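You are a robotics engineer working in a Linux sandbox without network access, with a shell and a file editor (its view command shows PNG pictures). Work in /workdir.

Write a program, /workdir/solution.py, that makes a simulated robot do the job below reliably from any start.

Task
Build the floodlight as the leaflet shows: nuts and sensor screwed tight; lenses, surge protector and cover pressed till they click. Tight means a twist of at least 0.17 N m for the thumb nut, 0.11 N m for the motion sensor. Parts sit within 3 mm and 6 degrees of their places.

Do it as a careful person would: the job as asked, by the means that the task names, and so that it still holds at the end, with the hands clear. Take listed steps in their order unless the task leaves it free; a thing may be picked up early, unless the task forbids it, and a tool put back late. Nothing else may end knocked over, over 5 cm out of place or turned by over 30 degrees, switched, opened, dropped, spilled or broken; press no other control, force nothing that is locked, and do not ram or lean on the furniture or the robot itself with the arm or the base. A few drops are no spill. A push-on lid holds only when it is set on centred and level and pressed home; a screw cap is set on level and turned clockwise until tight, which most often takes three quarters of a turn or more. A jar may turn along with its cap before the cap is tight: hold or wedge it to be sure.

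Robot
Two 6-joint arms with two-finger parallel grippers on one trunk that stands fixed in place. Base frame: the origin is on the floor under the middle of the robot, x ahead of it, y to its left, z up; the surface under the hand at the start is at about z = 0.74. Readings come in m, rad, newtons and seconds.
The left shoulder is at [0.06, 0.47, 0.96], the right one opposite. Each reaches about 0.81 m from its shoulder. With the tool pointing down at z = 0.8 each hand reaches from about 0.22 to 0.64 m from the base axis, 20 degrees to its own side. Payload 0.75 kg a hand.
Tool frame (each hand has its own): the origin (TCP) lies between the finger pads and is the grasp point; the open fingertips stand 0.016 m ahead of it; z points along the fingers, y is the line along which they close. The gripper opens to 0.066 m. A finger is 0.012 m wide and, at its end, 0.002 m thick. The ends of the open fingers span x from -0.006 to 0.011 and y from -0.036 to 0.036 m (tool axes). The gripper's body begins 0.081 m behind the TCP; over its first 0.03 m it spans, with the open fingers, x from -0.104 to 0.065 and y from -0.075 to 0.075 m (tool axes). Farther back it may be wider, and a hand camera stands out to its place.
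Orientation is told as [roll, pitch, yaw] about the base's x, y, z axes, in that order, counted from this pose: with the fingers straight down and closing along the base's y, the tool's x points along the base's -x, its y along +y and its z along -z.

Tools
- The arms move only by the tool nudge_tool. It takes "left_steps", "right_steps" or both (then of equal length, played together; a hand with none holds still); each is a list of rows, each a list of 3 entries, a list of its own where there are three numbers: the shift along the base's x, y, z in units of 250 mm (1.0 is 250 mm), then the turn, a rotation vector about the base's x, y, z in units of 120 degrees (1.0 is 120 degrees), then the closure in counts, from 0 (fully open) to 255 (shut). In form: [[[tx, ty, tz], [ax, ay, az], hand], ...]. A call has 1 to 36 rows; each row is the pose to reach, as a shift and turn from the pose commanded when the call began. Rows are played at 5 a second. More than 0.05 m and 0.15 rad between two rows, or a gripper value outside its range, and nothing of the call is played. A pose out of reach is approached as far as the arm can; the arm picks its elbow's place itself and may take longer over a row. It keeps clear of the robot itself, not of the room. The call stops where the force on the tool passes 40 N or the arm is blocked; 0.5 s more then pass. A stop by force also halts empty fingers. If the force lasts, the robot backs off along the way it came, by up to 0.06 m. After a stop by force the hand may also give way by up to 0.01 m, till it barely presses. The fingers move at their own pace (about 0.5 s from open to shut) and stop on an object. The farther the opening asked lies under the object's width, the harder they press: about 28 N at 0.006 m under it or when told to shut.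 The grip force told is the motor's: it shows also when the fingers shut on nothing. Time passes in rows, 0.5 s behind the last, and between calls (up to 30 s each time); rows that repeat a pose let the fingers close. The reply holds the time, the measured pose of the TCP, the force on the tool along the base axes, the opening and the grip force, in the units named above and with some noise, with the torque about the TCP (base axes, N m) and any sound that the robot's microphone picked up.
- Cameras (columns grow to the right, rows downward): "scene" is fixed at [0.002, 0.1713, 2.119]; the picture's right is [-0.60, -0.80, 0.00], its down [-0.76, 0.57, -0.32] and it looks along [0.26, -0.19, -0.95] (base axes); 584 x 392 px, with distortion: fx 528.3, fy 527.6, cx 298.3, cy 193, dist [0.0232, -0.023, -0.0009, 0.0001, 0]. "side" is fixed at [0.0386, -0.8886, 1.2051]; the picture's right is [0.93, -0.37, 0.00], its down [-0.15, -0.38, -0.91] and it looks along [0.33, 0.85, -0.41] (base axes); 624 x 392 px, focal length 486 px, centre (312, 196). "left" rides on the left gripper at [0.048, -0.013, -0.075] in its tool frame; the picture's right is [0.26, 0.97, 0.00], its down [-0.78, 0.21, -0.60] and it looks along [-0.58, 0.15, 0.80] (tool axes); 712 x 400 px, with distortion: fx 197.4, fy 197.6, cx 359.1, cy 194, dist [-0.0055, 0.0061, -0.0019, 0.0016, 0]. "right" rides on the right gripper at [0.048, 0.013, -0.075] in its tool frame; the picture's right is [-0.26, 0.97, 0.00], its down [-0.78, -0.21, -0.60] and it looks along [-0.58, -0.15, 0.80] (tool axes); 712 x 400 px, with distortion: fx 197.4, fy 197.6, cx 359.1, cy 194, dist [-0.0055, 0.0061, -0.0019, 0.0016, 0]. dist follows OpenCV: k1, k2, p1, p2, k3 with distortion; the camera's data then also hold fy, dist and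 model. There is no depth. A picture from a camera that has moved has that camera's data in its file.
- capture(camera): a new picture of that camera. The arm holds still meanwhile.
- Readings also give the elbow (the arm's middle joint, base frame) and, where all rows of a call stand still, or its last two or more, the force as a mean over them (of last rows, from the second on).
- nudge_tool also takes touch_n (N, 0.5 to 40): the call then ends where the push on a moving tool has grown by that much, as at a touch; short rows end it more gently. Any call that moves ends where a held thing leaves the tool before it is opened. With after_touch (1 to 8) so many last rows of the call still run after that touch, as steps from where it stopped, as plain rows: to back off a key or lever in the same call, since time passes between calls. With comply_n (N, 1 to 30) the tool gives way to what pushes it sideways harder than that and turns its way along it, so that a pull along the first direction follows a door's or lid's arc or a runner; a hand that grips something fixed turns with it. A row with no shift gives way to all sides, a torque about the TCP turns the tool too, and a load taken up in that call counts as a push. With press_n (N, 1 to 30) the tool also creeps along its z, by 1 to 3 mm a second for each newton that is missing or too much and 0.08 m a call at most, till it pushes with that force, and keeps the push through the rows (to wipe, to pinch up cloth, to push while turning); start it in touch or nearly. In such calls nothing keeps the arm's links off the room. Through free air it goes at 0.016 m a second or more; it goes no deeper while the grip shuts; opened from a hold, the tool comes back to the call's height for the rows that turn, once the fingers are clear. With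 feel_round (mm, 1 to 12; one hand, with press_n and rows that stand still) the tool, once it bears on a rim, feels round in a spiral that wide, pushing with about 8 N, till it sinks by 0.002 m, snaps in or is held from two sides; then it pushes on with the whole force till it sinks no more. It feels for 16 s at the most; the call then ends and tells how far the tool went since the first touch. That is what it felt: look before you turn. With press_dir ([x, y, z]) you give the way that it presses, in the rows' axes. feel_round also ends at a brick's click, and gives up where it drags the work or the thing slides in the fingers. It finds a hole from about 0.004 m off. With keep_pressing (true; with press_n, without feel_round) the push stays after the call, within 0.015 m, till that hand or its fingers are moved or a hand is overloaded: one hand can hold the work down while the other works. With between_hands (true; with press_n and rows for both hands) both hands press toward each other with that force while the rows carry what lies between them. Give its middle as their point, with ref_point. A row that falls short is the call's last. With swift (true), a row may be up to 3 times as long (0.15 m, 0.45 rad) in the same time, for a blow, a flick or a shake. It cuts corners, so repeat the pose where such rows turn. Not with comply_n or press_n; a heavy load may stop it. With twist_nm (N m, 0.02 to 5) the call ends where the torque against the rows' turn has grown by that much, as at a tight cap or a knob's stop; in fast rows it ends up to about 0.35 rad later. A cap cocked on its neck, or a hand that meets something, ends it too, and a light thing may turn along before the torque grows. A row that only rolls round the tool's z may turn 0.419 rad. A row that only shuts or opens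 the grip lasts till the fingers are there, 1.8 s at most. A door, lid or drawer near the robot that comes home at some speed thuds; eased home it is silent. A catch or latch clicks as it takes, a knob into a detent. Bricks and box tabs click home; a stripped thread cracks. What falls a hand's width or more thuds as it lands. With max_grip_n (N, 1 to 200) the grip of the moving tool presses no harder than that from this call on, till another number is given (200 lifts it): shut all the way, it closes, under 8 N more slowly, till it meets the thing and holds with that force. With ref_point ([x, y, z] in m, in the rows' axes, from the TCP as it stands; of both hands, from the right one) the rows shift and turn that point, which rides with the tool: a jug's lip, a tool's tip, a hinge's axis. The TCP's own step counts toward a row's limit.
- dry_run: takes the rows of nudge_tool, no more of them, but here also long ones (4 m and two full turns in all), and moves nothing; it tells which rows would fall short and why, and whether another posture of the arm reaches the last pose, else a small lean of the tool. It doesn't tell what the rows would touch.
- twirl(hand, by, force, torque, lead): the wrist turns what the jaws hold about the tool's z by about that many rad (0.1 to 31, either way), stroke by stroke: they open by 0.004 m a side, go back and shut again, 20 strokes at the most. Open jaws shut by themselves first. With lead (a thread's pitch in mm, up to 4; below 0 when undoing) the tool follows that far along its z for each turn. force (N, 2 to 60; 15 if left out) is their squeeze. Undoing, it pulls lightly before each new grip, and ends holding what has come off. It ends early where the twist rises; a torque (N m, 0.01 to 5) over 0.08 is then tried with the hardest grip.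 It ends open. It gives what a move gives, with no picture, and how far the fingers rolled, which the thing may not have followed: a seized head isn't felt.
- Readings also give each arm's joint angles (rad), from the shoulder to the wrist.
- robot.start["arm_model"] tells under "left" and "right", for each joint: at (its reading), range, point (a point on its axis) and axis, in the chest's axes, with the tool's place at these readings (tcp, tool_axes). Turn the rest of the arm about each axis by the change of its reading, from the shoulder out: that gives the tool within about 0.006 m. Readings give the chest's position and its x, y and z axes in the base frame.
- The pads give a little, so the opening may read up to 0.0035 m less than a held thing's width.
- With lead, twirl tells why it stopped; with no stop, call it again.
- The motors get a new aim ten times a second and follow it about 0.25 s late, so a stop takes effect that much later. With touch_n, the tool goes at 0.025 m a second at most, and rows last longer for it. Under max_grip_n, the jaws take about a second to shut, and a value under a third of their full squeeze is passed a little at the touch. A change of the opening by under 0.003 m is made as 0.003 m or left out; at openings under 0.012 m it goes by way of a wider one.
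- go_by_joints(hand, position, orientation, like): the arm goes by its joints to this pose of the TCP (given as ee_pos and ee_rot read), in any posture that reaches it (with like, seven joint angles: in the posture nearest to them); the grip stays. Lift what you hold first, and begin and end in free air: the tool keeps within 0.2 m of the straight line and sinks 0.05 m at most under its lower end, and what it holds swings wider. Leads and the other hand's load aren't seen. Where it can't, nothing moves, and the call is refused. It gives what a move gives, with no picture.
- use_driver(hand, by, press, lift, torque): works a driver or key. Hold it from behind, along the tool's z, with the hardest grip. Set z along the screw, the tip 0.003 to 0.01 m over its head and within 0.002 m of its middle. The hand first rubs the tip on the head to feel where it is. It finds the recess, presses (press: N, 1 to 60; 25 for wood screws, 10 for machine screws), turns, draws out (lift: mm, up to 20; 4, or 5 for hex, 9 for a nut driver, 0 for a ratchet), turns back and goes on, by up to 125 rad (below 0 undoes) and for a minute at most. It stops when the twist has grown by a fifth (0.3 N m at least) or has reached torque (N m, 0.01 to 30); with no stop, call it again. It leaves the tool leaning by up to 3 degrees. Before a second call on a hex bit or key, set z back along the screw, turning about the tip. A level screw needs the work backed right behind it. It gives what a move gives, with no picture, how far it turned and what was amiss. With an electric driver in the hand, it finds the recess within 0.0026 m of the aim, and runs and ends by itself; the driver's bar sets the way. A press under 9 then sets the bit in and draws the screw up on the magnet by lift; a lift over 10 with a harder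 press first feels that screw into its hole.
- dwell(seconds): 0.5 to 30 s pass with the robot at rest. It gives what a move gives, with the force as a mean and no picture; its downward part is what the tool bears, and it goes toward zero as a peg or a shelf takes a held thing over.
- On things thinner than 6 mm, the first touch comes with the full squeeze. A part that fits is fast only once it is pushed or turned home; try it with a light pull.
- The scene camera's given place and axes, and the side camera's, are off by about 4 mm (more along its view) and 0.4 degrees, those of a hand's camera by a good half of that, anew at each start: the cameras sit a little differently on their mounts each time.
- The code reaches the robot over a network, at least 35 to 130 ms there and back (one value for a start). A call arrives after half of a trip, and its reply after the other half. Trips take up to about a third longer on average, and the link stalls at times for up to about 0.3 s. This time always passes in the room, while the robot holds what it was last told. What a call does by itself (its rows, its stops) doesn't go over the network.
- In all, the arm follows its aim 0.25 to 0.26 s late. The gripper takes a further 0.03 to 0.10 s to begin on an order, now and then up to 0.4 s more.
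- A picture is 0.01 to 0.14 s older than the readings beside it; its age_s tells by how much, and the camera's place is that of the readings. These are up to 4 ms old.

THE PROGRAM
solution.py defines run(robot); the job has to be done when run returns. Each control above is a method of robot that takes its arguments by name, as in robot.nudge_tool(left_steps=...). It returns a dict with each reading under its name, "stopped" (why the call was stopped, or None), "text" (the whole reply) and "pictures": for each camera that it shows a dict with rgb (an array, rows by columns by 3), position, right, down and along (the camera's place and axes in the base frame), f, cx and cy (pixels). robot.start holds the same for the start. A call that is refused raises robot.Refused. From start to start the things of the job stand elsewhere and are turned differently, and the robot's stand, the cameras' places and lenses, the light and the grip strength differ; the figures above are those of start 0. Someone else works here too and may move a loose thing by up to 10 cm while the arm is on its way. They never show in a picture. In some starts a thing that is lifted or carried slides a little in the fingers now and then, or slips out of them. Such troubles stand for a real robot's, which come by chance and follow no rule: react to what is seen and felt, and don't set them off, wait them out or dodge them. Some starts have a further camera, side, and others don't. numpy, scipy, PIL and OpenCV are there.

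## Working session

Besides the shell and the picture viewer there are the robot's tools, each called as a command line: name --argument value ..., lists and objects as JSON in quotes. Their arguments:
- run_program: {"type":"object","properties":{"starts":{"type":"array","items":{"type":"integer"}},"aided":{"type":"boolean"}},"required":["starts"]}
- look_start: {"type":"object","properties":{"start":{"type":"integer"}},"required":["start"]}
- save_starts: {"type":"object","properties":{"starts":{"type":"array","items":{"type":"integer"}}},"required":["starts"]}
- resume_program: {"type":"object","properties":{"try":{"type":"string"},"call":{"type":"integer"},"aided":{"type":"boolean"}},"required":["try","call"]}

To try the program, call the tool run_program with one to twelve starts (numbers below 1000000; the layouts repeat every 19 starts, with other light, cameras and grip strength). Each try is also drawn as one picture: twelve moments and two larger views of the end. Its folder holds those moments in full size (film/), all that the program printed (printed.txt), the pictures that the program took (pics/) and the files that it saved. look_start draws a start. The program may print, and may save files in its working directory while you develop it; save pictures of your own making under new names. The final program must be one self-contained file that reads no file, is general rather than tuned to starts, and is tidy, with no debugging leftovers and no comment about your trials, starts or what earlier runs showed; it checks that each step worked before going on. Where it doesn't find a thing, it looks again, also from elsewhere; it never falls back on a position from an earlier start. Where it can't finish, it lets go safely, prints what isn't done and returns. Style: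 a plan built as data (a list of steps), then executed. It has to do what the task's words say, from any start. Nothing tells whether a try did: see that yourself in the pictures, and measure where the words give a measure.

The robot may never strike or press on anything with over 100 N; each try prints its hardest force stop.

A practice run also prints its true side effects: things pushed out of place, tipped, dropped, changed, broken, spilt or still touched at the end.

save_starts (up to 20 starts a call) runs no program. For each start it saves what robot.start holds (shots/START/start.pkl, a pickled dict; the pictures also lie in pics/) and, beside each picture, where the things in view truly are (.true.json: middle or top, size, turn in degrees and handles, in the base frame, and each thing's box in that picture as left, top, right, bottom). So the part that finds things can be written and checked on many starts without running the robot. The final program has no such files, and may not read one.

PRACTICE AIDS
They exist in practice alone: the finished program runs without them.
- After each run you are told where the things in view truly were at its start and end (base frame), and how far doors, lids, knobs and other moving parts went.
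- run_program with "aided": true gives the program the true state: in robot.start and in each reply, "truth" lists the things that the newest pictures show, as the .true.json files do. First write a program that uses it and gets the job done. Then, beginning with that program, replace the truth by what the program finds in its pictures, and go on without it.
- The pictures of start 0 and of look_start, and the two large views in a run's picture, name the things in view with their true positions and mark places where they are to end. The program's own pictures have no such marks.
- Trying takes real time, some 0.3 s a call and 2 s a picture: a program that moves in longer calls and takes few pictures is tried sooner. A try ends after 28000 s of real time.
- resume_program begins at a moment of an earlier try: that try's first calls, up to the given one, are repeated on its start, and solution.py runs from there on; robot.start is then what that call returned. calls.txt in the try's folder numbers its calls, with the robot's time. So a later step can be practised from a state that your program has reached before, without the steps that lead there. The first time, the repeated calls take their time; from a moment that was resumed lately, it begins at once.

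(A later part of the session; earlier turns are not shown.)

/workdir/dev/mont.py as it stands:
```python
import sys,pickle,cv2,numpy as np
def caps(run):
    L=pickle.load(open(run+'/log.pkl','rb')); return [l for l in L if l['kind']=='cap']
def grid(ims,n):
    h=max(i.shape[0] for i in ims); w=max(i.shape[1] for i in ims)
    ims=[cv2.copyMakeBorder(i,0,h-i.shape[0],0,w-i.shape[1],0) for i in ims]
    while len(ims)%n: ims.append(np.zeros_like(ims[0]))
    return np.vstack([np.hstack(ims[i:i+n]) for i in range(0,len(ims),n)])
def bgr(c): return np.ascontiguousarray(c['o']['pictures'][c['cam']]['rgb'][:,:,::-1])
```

View /workdir/v/a.png

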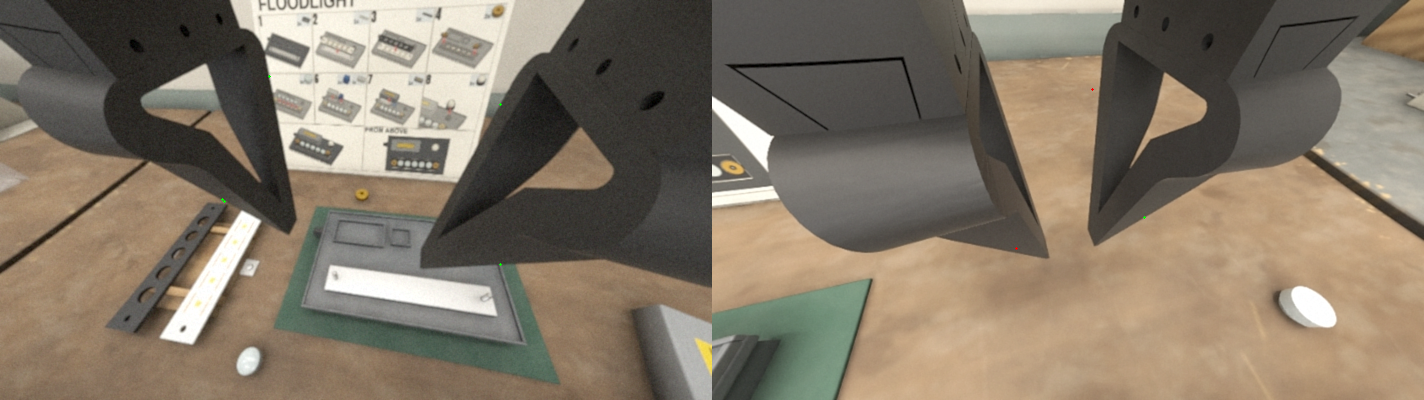

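```bash
cd /workdir && ls && wc -l src/*.py dev/*.py && cat src/a_geom.py
```

```text
dev
layouts.txt
pics
runs
shots
solution.py
src
start0
v
   96 src/a_geom.py
  154 src/b_shapes.py
  143 src/c_vision.py
   11 dev/an3.py
   52 dev/ba1.py
   24 dev/ba2.py
   53 dev/base0.py
   18 dev/e1.py
   27 dev/e2.py
   28 dev/e3.py
   19 dev/e4.py
   64 dev/edge.py
   20 dev/err1.py
   22 dev/err2.py
   24 dev/fing.py
   25 dev/geo.py
   24 dev/lib.py
    9 dev/mont.py
   20 dev/t1.py
   35 dev/t2.py
  868 total
"""Builds the floodlight in the order of its leaflet.

The fixed camera tells roughly where things lie. Each hand camera then fits edge models to what it
sees: the floodlight's body and the fingers calibrate the arm, and the part in the fingers tells how
it is held. The soft joints are steered one by one across their friction.

Lengths are millimetres, angles radians and poses 4 x 4 matrices. A part's frame has its origin in
the middle of its underside, z up and y along its longer side.
"""
import itertools
from dataclasses import dataclass, field

import cv2
import numpy as np
from scipy.spatial import ConvexHull
from scipy.spatial.transform import Rotation

DEG = np.pi / 180
TABLE = 740.0
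UP = np.array([0.0, 0.0, 1.0])


class Trouble(Exception):
    """A step has not worked."""


# ---------------------------------------------------------------------------------------- geometry

def pose(shift=(0, 0, 0), turn=(0, 0, 0)):
    """The pose with that origin and that rotation vector or matrix."""
    result = np.eye(4)
    turn = np.array(turn, float)
    result[:3, :3] = turn if turn.ndim == 2 else cv2.Rodrigues(turn)[0]
    result[:3, 3] = shift
    return result


def level(x, y, z, yaw=0.0):
    return pose((x, y, z), (0, 0, yaw))


def raised(frame, height):
    return level(0, 0, height) @ frame


def inverse(frame):
    return pose(-frame[:3, 3] @ frame[:3, :3], frame[:3, :3].T)


def carry(frame, points):
    return np.asarray(points) @ frame[:3, :3].T + frame[:3, 3]


def rotation_vector(matrix):
    return Rotation.from_matrix(matrix[:3, :3]).as_rotvec()


def twist(frame):
    """A pose as six numbers: its shift and its rotation vector."""
    return np.r_[frame[:3, 3], rotation_vector(frame)]


def untwist(six):
    return pose(six[:3], six[3:])


def difference(goal, start):
    """The shift and the turn from one pose to another, along the base's axes."""
    return np.r_[goal[:3, 3] - start[:3, 3], rotation_vector(goal[:3, :3] @ start[:3, :3].T)]


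def heading(frame):
    return np.arctan2(frame[1, 0], frame[0, 0])


def slant(frame):
    return np.arccos(np.clip(frame[2, 2], -1, 1))


def apart(first, second):
    """The distance between two poses as seen from above."""
    return np.linalg.norm(first[:2, 3] - second[:2, 3])


def unit(vectors):
    return vectors / (np.linalg.norm(vectors, axis=-1, keepdims=True) + 1e-12)


def spread(x, y, z, roll, pitch, yaw):
    """The covariance of a twist from its deviations in millimetres and degrees."""
    return np.diag([x, y, z, roll * DEG, pitch * DEG, yaw * DEG]) ** 2


FINGERS_DOWN = pose(turn=(0, np.pi, 0))
```

```bash
cd /workdir && cat src/b_shapes.py src/c_vision.py
```

```text
# ------------------------------------------------------------------------------------------ shapes

def line_samples(start, end, step):
    start, end = np.array(start, float), np.array(end, float)
    count = int(np.linalg.norm(end - start) / step + 0.5)
    shares = (np.arange(count)[:, None] + 0.5) / max(count, 1)
    return start + shares * (end - start), np.tile(unit(end - start), (count, 1))


def circle_samples(centre, radius, height, step):
    angles = np.linspace(0, 2 * np.pi, max(6, int(2 * np.pi * radius / step)), endpoint=False)
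    cos, sin = np.cos(angles), np.sin(angles)
    return np.c_[centre + radius * np.c_[cos, sin], np.full(len(cos), height)], np.c_[-sin, cos, 0 * cos]


def slab_span(eye, rays, low, high):
    """Where rays enter and leave the room between parallel planes."""
    first, second = (low - eye) / rays, (high - eye) / rays
    return np.minimum(first, second), np.maximum(first, second)


def tube_span(eye, rays, centre, radius):
    """Where rays enter and leave an endless upright tube."""
    offset = eye[:2] - centre
    square, linear = (rays[:, :2] ** 2).sum(1), rays[:, :2] @ offset
    under_root = linear ** 2 - square * (offset @ offset - radius ** 2)
    root = np.sqrt(np.maximum(under_root, 0))
    return np.where(under_root > 0, (-linear - root) / square, np.inf), (root - linear) / square


class Block:
    """An upright box (two half sizes) or cylinder (a radius), with its rough colours and its holes."""

    def __init__(self, centre, half, heights, top, side=None, holes=()):
        self.centre, self.half = np.array(centre, float), np.array(half, float)
        self.low, self.high = heights
        self.top = np.ones(3) * top
        self.side = self.top / 2 if side is None else np.ones(3) * side
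        self.holes = holes

    def cast(self, eye, rays):
        """The depth and the colour at which each ray meets the block."""
        lid, floor = slab_span(eye[2], rays[:, 2], self.low, self.high)
        if self.half.ndim:
            near, far = slab_span(eye[:2], rays[:, :2], self.centre - self.half, self.centre + self.half)
            near, far = near.max(1), far.min(1)
        else:
            near, far = tube_span(eye, rays, self.centre, self.half)
        depth, on_top = np.maximum(near, lid), lid >= near
        depth[(depth > np.minimum(far, floor)) | (depth < 0)] = np.inf
        for centre, radius in self.holes:
            near, far = tube_span(eye, rays, np.array(centre), radius)
            inside = on_top & (near < lid) & (lid < far)
            depth[inside] = np.where(far < floor, far, np.inf)[inside]
            on_top &= ~inside
        return depth, np.where(on_top[:, None], self.top, self.side)

    def curves(self, eye, step):
        """Points and tangents on all that may show as an edge from the eye."""
        if self.half.ndim:
            corners = self.centre + self.half * [(1, 1), (-1, 1), (-1, -1), (1, -1)]
        else:
            offset = eye[:2] - self.centre
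            opening = np.arccos(min(1.0, self.half / np.linalg.norm(offset)))
            angles = np.arctan2(offset[1], offset[0]) + np.array([-opening, opening])
            corners = self.centre + self.half * np.c_[np.cos(angles), np.sin(angles)]
        for corner in corners:
            yield line_samples((*corner, self.low), (*corner, self.high), step)
        for height in (self.high, self.low) if self.high - self.low > 1 else (self.high,):
            for centre, radius in self.holes:
                yield circle_samples(centre, radius, height, step)
            if self.half.ndim:
                for start, end in zip(corners, np.roll(corners, 1, 0)):
                    yield line_samples((*start, height), (*end, height), step)
            else:
                yield circle_samples(self.centre, self.half, height, step)


class Hull:
    """The convex hull of some corners; only the listed edges are known well enough to be fitted."""

    def __init__(self, corners, colour, edges=()):
        self.planes = ConvexHull(corners).equations
        self.colour, self.edges = np.ones(3) * colour, edges

    def cast(self, eye, rays):
        slopes = rays @ self.planes[:, :3].T + 1e-12
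        depths = -(self.planes[:, :3] @ eye + self.planes[:, 3]) / slopes
        near, far = np.where(slopes < 0, depths, 0).max(1), np.where(slopes > 0, depths, np.inf).min(1)
        return np.where(near < far, near, np.inf), np.tile(self.colour, (len(rays), 1))

    def curves(self, eye, step):
        for start, end in self.edges:
            yield line_samples(start, end, step / 2)


def walls(centre, half, thickness, heights):
    """The four walls of a rim or a pocket."""
    (x, y), (depth, width), inset = centre, half, thickness / 2
    return [block for sign in (-1, 1) for block in (
        Block((x + sign * (depth - inset), y), (inset, width), heights, 135, 55),
        Block((x, y + sign * (width - inset)), (depth, inset), heights, 135, 55))]


def dome(radius, base, top, colour, layers):
    """Half an ellipsoid as a stack of discs."""
    angles = np.arange(1, layers + 1) / (layers + 1) * np.pi / 2
    return [Block((0, 0), radius * np.cos(a), (base, base + (top - base) * np.sin(a)), colour, colour)
            for a in angles]


def finger_shape(opening):
    """Both fingers in the tool's frame: exact on their inner faces, generous elsewhere."""
    face = [(8.8, 0, 15.5), (-1.2, 0, 15.5), (-9.6, 0, -35), (-13.5, 0, -56), (23, 0, -42)]
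    back = [(10.5, 3, 16.5), (-1.2, 3, 15.5), (-13.5, 30, -56), (26, 30, -40)]
    root = [(x, y, z) for x, z in ((-14, -54), (-14, -90), (33, -90), (33, -48), (26, -39)) for y in (0, 48)]
    hulls = []
    for sign in (-1, 1):
        inner, outer, block = ((np.array(points) + (0, opening / 2, 0)) * (1, sign, 1)
                               for points in (face, back, root))
        hulls += [Hull(np.r_[inner, outer], 42, (inner[0:2], inner[1:3])), Hull(block, 42)]
    return hulls


WOOD = np.array([130.0, 98.0, 72.0])
ROW_X, STUD_Y, LENS_PITCH = -37.0, 88.0, 30.0
FLOOR_Z, PAD_Z, STUD_Z, POCKET_Z, BOSS_Z = 23.0, 33.0, 50.0, 29.0, 31.0

MAT_SHAPE = [Block((0, 0), (100, 160), (2.9, 3), (62, 95, 72), (62, 95, 72))]
BODY_SHAPE = [
    Block((0, 0), (75, 125), (18, FLOOR_Z), 115, 55),
    Block((ROW_X, 0), (15.75, 99.8), (FLOOR_Z, PAD_Z), 225, 90),
    Block((38, -72), 10.9, (FLOOR_Z, BOSS_Z), 45, 42),
    Block((38, -72), 5, (BOSS_Z, 40), 45, 45),
    *[Block((ROW_X, y), 2.9, (PAD_Z, STUD_Z - 1), 160, 160) for y in (-STUD_Y, STUD_Y)],
    *walls((0, 0), (75, 125), 2.5, (FLOOR_Z, 27.1)),
    *walls((38, 68.2), (20.7, 37.8), 1.8, (FLOOR_Z, POCKET_Z)),
    *walls((38, 6.1), (14.9, 14.9), 2.2, (FLOOR_Z, POCKET_Z)),
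    Hull(list(itertools.product((-74, 74), (-124, 124), (3, 18))), 55),
    Hull(list(itertools.product((28, 48), (125, 144), (8, 26))), 55),
]
BOARD_SHAPE = [Block((0, 0), (22.1, 100.1), (0, 3), 240, 170, [((0, y), 3.3) for y in (-STUD_Y, STUD_Y)])]
PLATE_SHAPE = [Block((0, 0), (20, 100), (0, 6), 70, 32,
                     [((0, y), 3.2) for y in (-STUD_Y, STUD_Y)]
                     + [((0, n * LENS_PITCH), 10) for n in range(-2, 3)])]
NUT_SHAPE = [Block((0, 0), 12.2, (3, 13), (220, 165, 40), (110, 70, 12), [((0, 0), 3)])]
LENS_SHAPE = [Block((0, 0), 12, (5, 15.5), (215, 222, 220), (150, 155, 152)),
              *dome(12, 15.5, 18, (215, 222, 220), 2)]
SURGE_SHAPE = [Block((0, 0), (12, 12), (0, 24), (58, 92, 155), (35, 55, 100))]
DRIVER_SHAPE = [Block((0, 0), (18, 35), (0, 22), 235, 130)]
COVER_SHAPE = [Block((0, 0), (24, 60.5), (0, 30), 165, 85)]
SENSOR_SHAPE = [Block((0, 0), 15.8, (0, 14), 38, 32), *dome(13.5, 14, 29, (220, 212, 198), 6)]


# ------------------------------------------------------------------------------------------ vision

CHANNELS = np.array([[1 / 3, 1 / 3, 1 / 3], [1.2, -1.2, 0], [0.6, 0.6, -1.2]])


@dataclass
class Edges:
    """Samples on the visible edges of a shape."""
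    points: np.ndarray      # in the shape's frame
    pixels: np.ndarray
    normals: np.ndarray     # across the edge, in the picture
    contrast: np.ndarray    # the change of the channels that is expected along the normal
    slopes: np.ndarray      # pixels along the normal for each part of the shape's twist


@dataclass
class Fit:
    """Where a shape was found, how surely, and which share of its edges the picture bears out."""
    pose: np.ndarray
    covariance: np.ndarray
    score: float


def sample(image, pixels):
    grid = pixels.reshape(len(pixels), -1, 2).astype(np.float32)
    values = cv2.remap(image, grid, None, cv2.INTER_LINEAR, borderMode=cv2.BORDER_REPLICATE)
    return values.reshape(pixels.shape[:-1] + image.shape[2:])


class View:
    """A picture with its camera. A scene is a list of (shape, pose) pairs."""

    def __init__(self, picture):
        axes = np.array([picture["right"], picture["down"], picture["along"]]).T
        self.pose = pose(np.array(picture["position"]) * 1000, rotation_vector(axes))
        self.focal = np.array([picture["f"], picture.get("fy", picture["f"])])
        self.centre = np.array([picture["cx"], picture["cy"]])
        self.distortion = picture.get("dist", np.zeros(5))
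        self.rgb = np.asarray(picture["rgb"], np.float32)
        self.channels = (self.rgb @ CHANNELS.T).astype(np.float32)
        self.foreground = []

    def project(self, points):
        local = carry(inverse(self.pose), points)
        depth = np.maximum(local[..., 2], 1e-3)
        x, y = np.clip(local[..., 0] / depth, -3, 3), np.clip(local[..., 1] / depth, -3, 3)
        (k1, k2, p1, p2, k3), r = self.distortion, x * x + y * y
        gain = 1 + r * (k1 + r * (k2 + r * k3))
        return self.centre + self.focal * np.stack([x * gain + 2 * p1 * x * y + p2 * (r + 2 * x * x),
                                                    y * gain + 2 * p2 * x * y + p1 * (r + 2 * y * y)], -1)

    def shows(self, pixels):
        return ((pixels > 4) & (pixels < np.array(self.rgb.shape[1::-1]) - 5)).all(-1)

    def cast(self, scene, rays):
        """The depth and the colour that the scene has along each ray."""
        depth, colour = np.full(len(rays), np.inf), np.tile(WOOD, (len(rays), 1))
        for shape, frame in scene:
            eye, local = carry(inverse(frame), self.pose[:3, 3]), rays @ frame[:3, :3] + 1e-12
            for solid in shape:
                own_depth, own_colour = solid.cast(eye, local)
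                nearer = own_depth < depth
                depth[nearer], colour[nearer] = own_depth[nearer], own_colour[nearer]
        return depth, colour

    def edges(self, shape, frame, scene):
        """The edges that the shape should show at that pose among the other things."""
        eye = carry(inverse(frame), self.pose[:3, 3])
        step = 4 * np.linalg.norm(eye) / self.focal[0]
        points, tangents = map(np.vstack, zip(*[c for solid in shape for c in solid.curves(eye, step)]))
        seen = self.shows(self.project(carry(frame, points)))
        points, tangents = points[seen], tangents[seen]
        across = unit(np.cross(points - eye, tangents))
        pixels = self.project(carry(frame, points))
        motion = np.stack([self.project(carry(frame, points + d)) - pixels for d in np.eye(3) / 20], -1) * 20
        normals = unit(np.einsum("nij,nj->ni", motion, tangents))[:, ::-1] * (1, -1)
        normals *= np.sign(np.einsum("ni,nij,nj->n", normals, motion, across))[:, None]
        slopes = np.einsum("ni,nij->nj", normals, motion)
        rays = np.vstack([unit(points - eye) + side * across for side in (3e-4, -3e-4)]) @ frame[:3, :3].T
        depth, colour = self.cast([(shape, frame), *scene, *self.foreground], rays)
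        contrast = (colour[:len(points)] - colour[len(points):]) @ CHANNELS.T
        keep = depth.reshape(2, -1).min(0) > np.linalg.norm(points - eye, axis=1) - 1.2
        keep &= np.linalg.norm(contrast, axis=1) > 12
        return Edges(points[keep], pixels[keep], normals[keep], contrast[keep],
                     np.c_[slopes, np.cross(points, slopes)][keep])

    def measure(self, edges, reach):
        """How far along its normal each edge really lies, and how strong it is."""
        steps = np.arange(-reach - 1.5, reach + 1.6, 0.5)
        normals = edges.normals[:, None, None]
        pixels = (edges.pixels[:, None, None] + normals * steps[:, None, None]
                  + normals[..., ::-1] * (1, -1) * np.array([[-1.5], [-0.5], [0.5], [1.5]]))
        profile = np.einsum("nsc,nc->ns", sample(self.channels, pixels).mean(2), unit(edges.contrast))
        rise = (profile[:, 4:] + profile[:, 3:-1] - profile[:, 1:-3] - profile[:, :-4]) / 3
        before, here, after, steps = rise[:, :-2], rise[:, 1:-1], rise[:, 2:], steps[3:-3]
        peaks = np.where((here >= before) & (here > after), np.maximum(here, 0), 0)
        offsets = steps + 0.25 * np.clip((before - after) / np.minimum(before - 2 * here + after, -1e-6), -1, 1)
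        best = np.arange(len(peaks)), (peaks * np.exp(-(steps / reach) ** 2)).argmax(1)
        return offsets[best], peaks[best]

    def search(self, edges, frame, covariance, blur):
        """The twist, drawn from that covariance, under which the edges suit the picture best."""
        random = np.random.default_rng(0)
        chosen = random.permutation(len(edges.points))[:250]
        points, wanted = edges.points[chosen], unit(edges.contrast[chosen])
        wanted = np.c_[wanted * edges.normals[chosen, :1], wanted * edges.normals[chosen, 1:]]
        weights = np.minimum(np.linalg.norm(edges.contrast[chosen], axis=1), 120)
        mean = np.zeros(6)
        for sigma in np.geomspace(blur, 1.0, int(3 + blur)):
            smooth = cv2.GaussianBlur(self.channels, (0, 0), sigma) * (sigma / 8)
            twists = random.multivariate_normal(mean, covariance, 600)
            moved = points @ Rotation.from_rotvec(-twists[:, 3:]).as_matrix() + twists[:, None, :3]
            pixels = self.project(carry(frame, moved))
            rise = np.concatenate([sample(cv2.Sobel(smooth, -1, *d), pixels) for d in ((1, 0), (0, 1))], -1)
            best = twists[np.argsort(np.tanh((rise * wanted).sum(2) / 14) @ weights)[-40:]]
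            mean, covariance = best.mean(0), 1.3 * np.cov(best.T)
        return mean

    def fit(self, shape, frame, covariance, scene=()):
        """Finds a shape near the expected pose; the covariance is that of a twist in its own frame."""
        edges = self.edges(shape, frame, scene)
        if len(edges.points) < 8:
            return Fit(frame, covariance, 0.0)
        doubt = np.sqrt(np.einsum("ni,ij,nj->n", edges.slopes, covariance, edges.slopes).mean())
        change = self.search(edges, frame, covariance, min(0.7 * doubt, 7)) if doubt > 2 else np.zeros(6)
        prior = np.linalg.inv(covariance)
        for reach in (4, 3, 2, 2):
            edges = self.edges(shape, frame @ untwist(change), scene)
            if len(edges.points) < 8:
                return Fit(frame, covariance, 0.0)
            offsets, strength = self.measure(edges, reach)
            misses = offsets
            for _ in range(6):
                weights = 1.5 * strength ** 2 / (strength ** 2 + 100) / (1 + (4 * misses / reach) ** 2)
                information = prior + edges.slopes.T @ (edges.slopes * weights[:, None])
                step = np.linalg.solve(information, edges.slopes.T @ (weights * offsets) - prior @ change)
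                misses = offsets - edges.slopes @ step
            change = change + step
        borne_out = np.clip(strength / 6 - 0.3, 0, 1) * np.clip(2 - 1.5 * np.abs(misses), 0, 1)
        score = np.average(borne_out, weights=np.minimum(np.linalg.norm(edges.contrast, axis=1), 80))
        return Fit(frame @ untwist(change), np.linalg.inv(information), score)
```

```bash
cd /workdir && cat dev/lib.py dev/base0.py dev/e4.py dev/t1.py
```

```text
import glob,sys,pickle,json,os
sys.path.insert(0,'/workdir/dev')
for _f in sorted(glob.glob('/workdir/src/*.py')): exec(compile(open(_f).read(),_f,'exec'),globals())
from mont import grid,caps
np.set_printoptions(suppress=True,linewidth=200,precision=2)
def draw(view,items,scene=(),sc=2,crop=None,gamma=.8):
    im=cv2.resize((255*(view.rgb/255)**gamma).astype(np.uint8)[:,:,::-1],None,fx=sc,fy=sc,interpolation=cv2.INTER_CUBIC)
    for i,(sh,fr) in enumerate(items):
        e=view.edges(sh,fr,[x for j,x in enumerate(items) if j!=i]+list(scene))
        if not len(e.points): continue
        off,st=view.measure(e,2)
        for (x,y),r,s in zip(e.pixels,off,st): cv2.circle(im,(int((x+.5)*sc),int((y+.5)*sc)),1,(0,255,0) if abs(r)<.8 and s>4 else (0,0,255),-1)
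    if crop is not None:
        x,y,w,h=crop; x=int(np.clip(x-w/2,0,view.rgb.shape[1]-w)); y=int(np.clip(y-h/2,0,view.rgb.shape[0]-h)); im=im[int(y*sc):int((y+h)*sc),int(x*sc):int((x+w)*sc)]
    return np.ascontiguousarray(im[::-1,::-1])
def start(s): return pickle.load(open(f'/workdir/shots/{s}/start.pkl','rb'))
def truth(s):
    seen={}
    for f in glob.glob(f'/workdir/shots/{s}/pics/*.true.json'):
        for t in json.load(open(f))['things']: seen[t['name'],tuple(t['centre'])]=t
    return list(seen.values())
def nominal_mount(n):
    s=1 if n=='left' else -1
    return pose((47.7,-12.6*s,-75.15),rotation_vector(np.array([[.2562*s,.9666,0],[-.7755,.2056*s,-.5969],[-.577,.1529*s,.8023]]).T))
import numpy as np, cv2, pickle, time
from scipy.spatial.transform import Rotation as Rot
R0=np.diag([-1.,1,-1])
def rpy(r,p,y): return Rot.from_euler('xyz',[r,p,y]).as_matrix()@R0
def rpyd(r,p,y): return rpy(*np.radians([r,p,y]))
LOG=[]
class Arm:
    def __init__(s,robot,name):
        s.r=robot; s.n=name; s.last=robot.start
        s.p=np.array(robot.start[name+'_ee_pos']); s.R=rpy(*robot.start[name+'_ee_rot']); s.g=0
    def rows(s,p,R,g,step=0.04,rstep=0.13,hold=0):
        d=np.array(p)-s.p; rv=Rot.from_matrix(R@s.R.T).as_rotvec()
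        n=int(max(1,np.ceil(np.linalg.norm(d)/step),np.ceil(np.linalg.norm(rv)/rstep)))
        rows=[[list(map(float,d*k/n/0.25)),list(map(float,rv*k/n/np.radians(120))),int(g)] for k in range(1,n+1)]
        return rows+[rows[-1]]*hold
    def go(s,p=None,R=None,g=None,step=0.04,rstep=0.13,hold=0,**kw):
        p=s.p if p is None else np.array(p,float); R=s.R if R is None else R; g=s.g if g is None else g
        t=time.time()
        o=s.r.nudge_tool(**{s.n+'_steps':s.rows(p,R,g,step,rstep,hold)},**kw)
        s.p=p; s.R=R; s.g=g; s.last=o
        e=np.array(o[s.n+'_ee_pos'])-p; er=Rot.from_matrix(rpy(*o[s.n+'_ee_rot'])@R.T).as_rotvec()
        print(s.n,'go',np.round(p,3),'err',np.round(e*1000,1),np.round(np.degrees(er),1),'F',o[s.n+'_contact_force'],'w',o[s.n+'_gripper_width'],o[s.n+'_grip_force'],'stop',o['stopped'],'t',o['clock'],list(o['pictures']),'%.1f'%(time.time()-t))
        LOG.append(dict(kind='go',arm=s.n,p=p,R=R,g=g,o={k:v for k,v in o.items() if k!='pictures'}))
        return o
    def cap(s,tag,cam=None):
        o=s.r.capture(camera=cam or s.n); s.last=o
        LOG.append(dict(kind='cap',tag=tag,arm=s.n,cam=cam or s.n,p=s.p,R=s.R,o=dict(o,pictures={k:dict(v) for k,v in o['pictures'].items()})))
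        return o
def save(): pickle.dump(LOG,open('log.pkl','wb'))
def rotv(v): return cv2.Rodrigues(np.asarray(v,float))[0]
def logr(R): return Rot.from_matrix(R).as_rotvec()
class Kin:
    J=[0,1,3,4,5,6]
    def __init__(s,start,name):
        m=start['arm_model'][name]; c=np.array([0,0,0.96])
        s.q0=np.array(m['at'])[s.J]; s.ax=np.array(m['axis'])[s.J]; s.ax/=np.linalg.norm(s.ax,axis=1)[:,None]
        s.pt=np.array(m['point'])[s.J]+c; s.rng=np.array(m['range'])[s.J]; s.p0=np.array(m['tcp'])+c
        s.R0=Rot.from_matrix(np.array(m['tool_axes']).T).as_matrix()
    def fk(s,q,jac=False):
        R=np.eye(3); t=np.zeros(3); A=[]; P=[]
        for a,p,d in zip(s.ax,s.pt,q-s.q0):
            A.append(R@a); P.append(R@p+t); Q=rotv(a*d); t=t+R@(p-Q@p); R=R@Q
        p=R@s.p0+t; R=R@s.R0
        if jac:
            A=np.array(A); P=np.array(P); return p,R,np.vstack([np.cross(A,p-P).T,A.T]),P
        return p,R
    def ik(s,p,R,q=None):
        q=(s.q0 if q is None else q).copy()
        for i in range(60):
            pp,RR,J,_=s.fk(q,True); e=np.r_[p-pp,logr(R@RR.T)]
            if np.abs(e).max()<1e-6: return q
            d=np.linalg.solve(J.T@J+1e-7*np.eye(6),J.T@e); q=np.clip(q+d*min(1,0.3/np.abs(d).max()),s.rng[:,0],s.rng[:,1])
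        return None
def jump(a,p,rot):
    o=a.r.go_by_joints(hand=a.n,position=list(p),orientation=list(np.radians(rot))); a.p=np.array(p,float); a.R=rpyd(*rot)
def run(robot):
    A={n:Arm(robot,n) for n in ('left','right')}
    try:
        jump(A['right'],[0.3,-0.45,1.0],[0,0,0]); jump(A['left'],[0.3,0.45,1.0],[0,0,0])
        a=A['right']
        for (x,y),yaw in (((0.591,-0.383),0),((0.638,-0.2),20),((0.431,-0.465),-10),((0.257,-0.066),50),((0.241,0.001),50),((0.347,-0.283),50),((0.39,-0.09),30),((0.46,-0.05),50)):
            R=rpyd(0,-40,yaw); p=np.array([x,y,0.785])+[R[0,2]*-0.03,R[1,2]*-0.03,0.03*(y>-0.1 and x>0.3)+0.01*(x==0.347)]
            a.go(p+[0,0,0.08],R); a.go(p,hold=3); a.cap('side'); a.go(p+[0,0,0.08])
        n=np.array([-np.cos(0.47),0,np.sin(0.47)]); up=np.array([np.sin(0.47),0,np.cos(0.47)])
        a.go([0.5,-0.1,0.95],rpyd(0,-60,20))
        for h,y in ((0.16,-0.08),(0.16,-0.02)):
            a.go(np.array([0.6155,y,0.74])+up*h+n*0.05,rpyd(0,-65,25),hold=3); a.cap('leaf')
        a.go([0.3,-0.45,1.0],rpyd(0,0,0)); a=A['left']
        a.go([0.5,0.15,0.95],rpyd(0,-60,-20))
        for h,y in ((0.16,0.13),(0.16,0.04)):
            a.go(np.array([0.6155,y,0.74])+up*h+n*0.045,rpyd(0,-65,-20),hold=3); a.cap('leaf')
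    finally: save()
from lib import *
import time
ims=[];R={'left':[],'right':[]}; t=time.time()
for s in range(59):
    st=start(s)
    for n in R:
        v=View(st['pictures'][n]); v.pose=nominal_mount(n); sh=finger_shape(66.1)
        f=v.fit(sh,pose(),spread(2.5,2.5,2.5,.05,.05,.05)); R[n].append(np.r_[twist(f.pose)[:3],f.score,np.sqrt(np.diag(f.covariance))[:3]])
        if s==1: ims.append(draw(v,[(sh,f.pose)],sc=1))
for n in R: a=np.array(R[n]); print(n,np.median(a,0),a.std(0),np.sort(a[:,3])[:10])
print(time.time()-t)
C=[c for c in caps('runs/004_start0') if c['tag']=='finger']
for i,c in enumerate(C):
    n=c['cam']; v=View(c['o']['pictures'][n]); v.pose=nominal_mount(n); sh=finger_shape([66.1,40,22.1,0.01][i%4])
    if i%4<2: f=v.fit(sh,pose(),spread(2.5,2.5,2.5,.05,.05,.05)); print(n,twist(f.pose),f.score)
    if i%4==0: f0=f
    U,V=np.meshgrid(np.arange(712),np.arange(400)); rays=unit(np.stack([(U-359.1)/197.4,(V-194)/197.6,U*0+1],-1).reshape(-1,3))@v.pose[:3,:3].T
    m=np.isfinite(v.cast([(sh,f0.pose)],rays)[0]).reshape(400,712); v.rgb[m]+=(40,0,0); v.rgb=np.clip(v.rgb,0,255)
    if i in (0,2,5,7): ims.append(draw(v,[(sh,f0.pose)],sc=1))
cv2.imwrite('v/a.png',grid(ims,2))
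```

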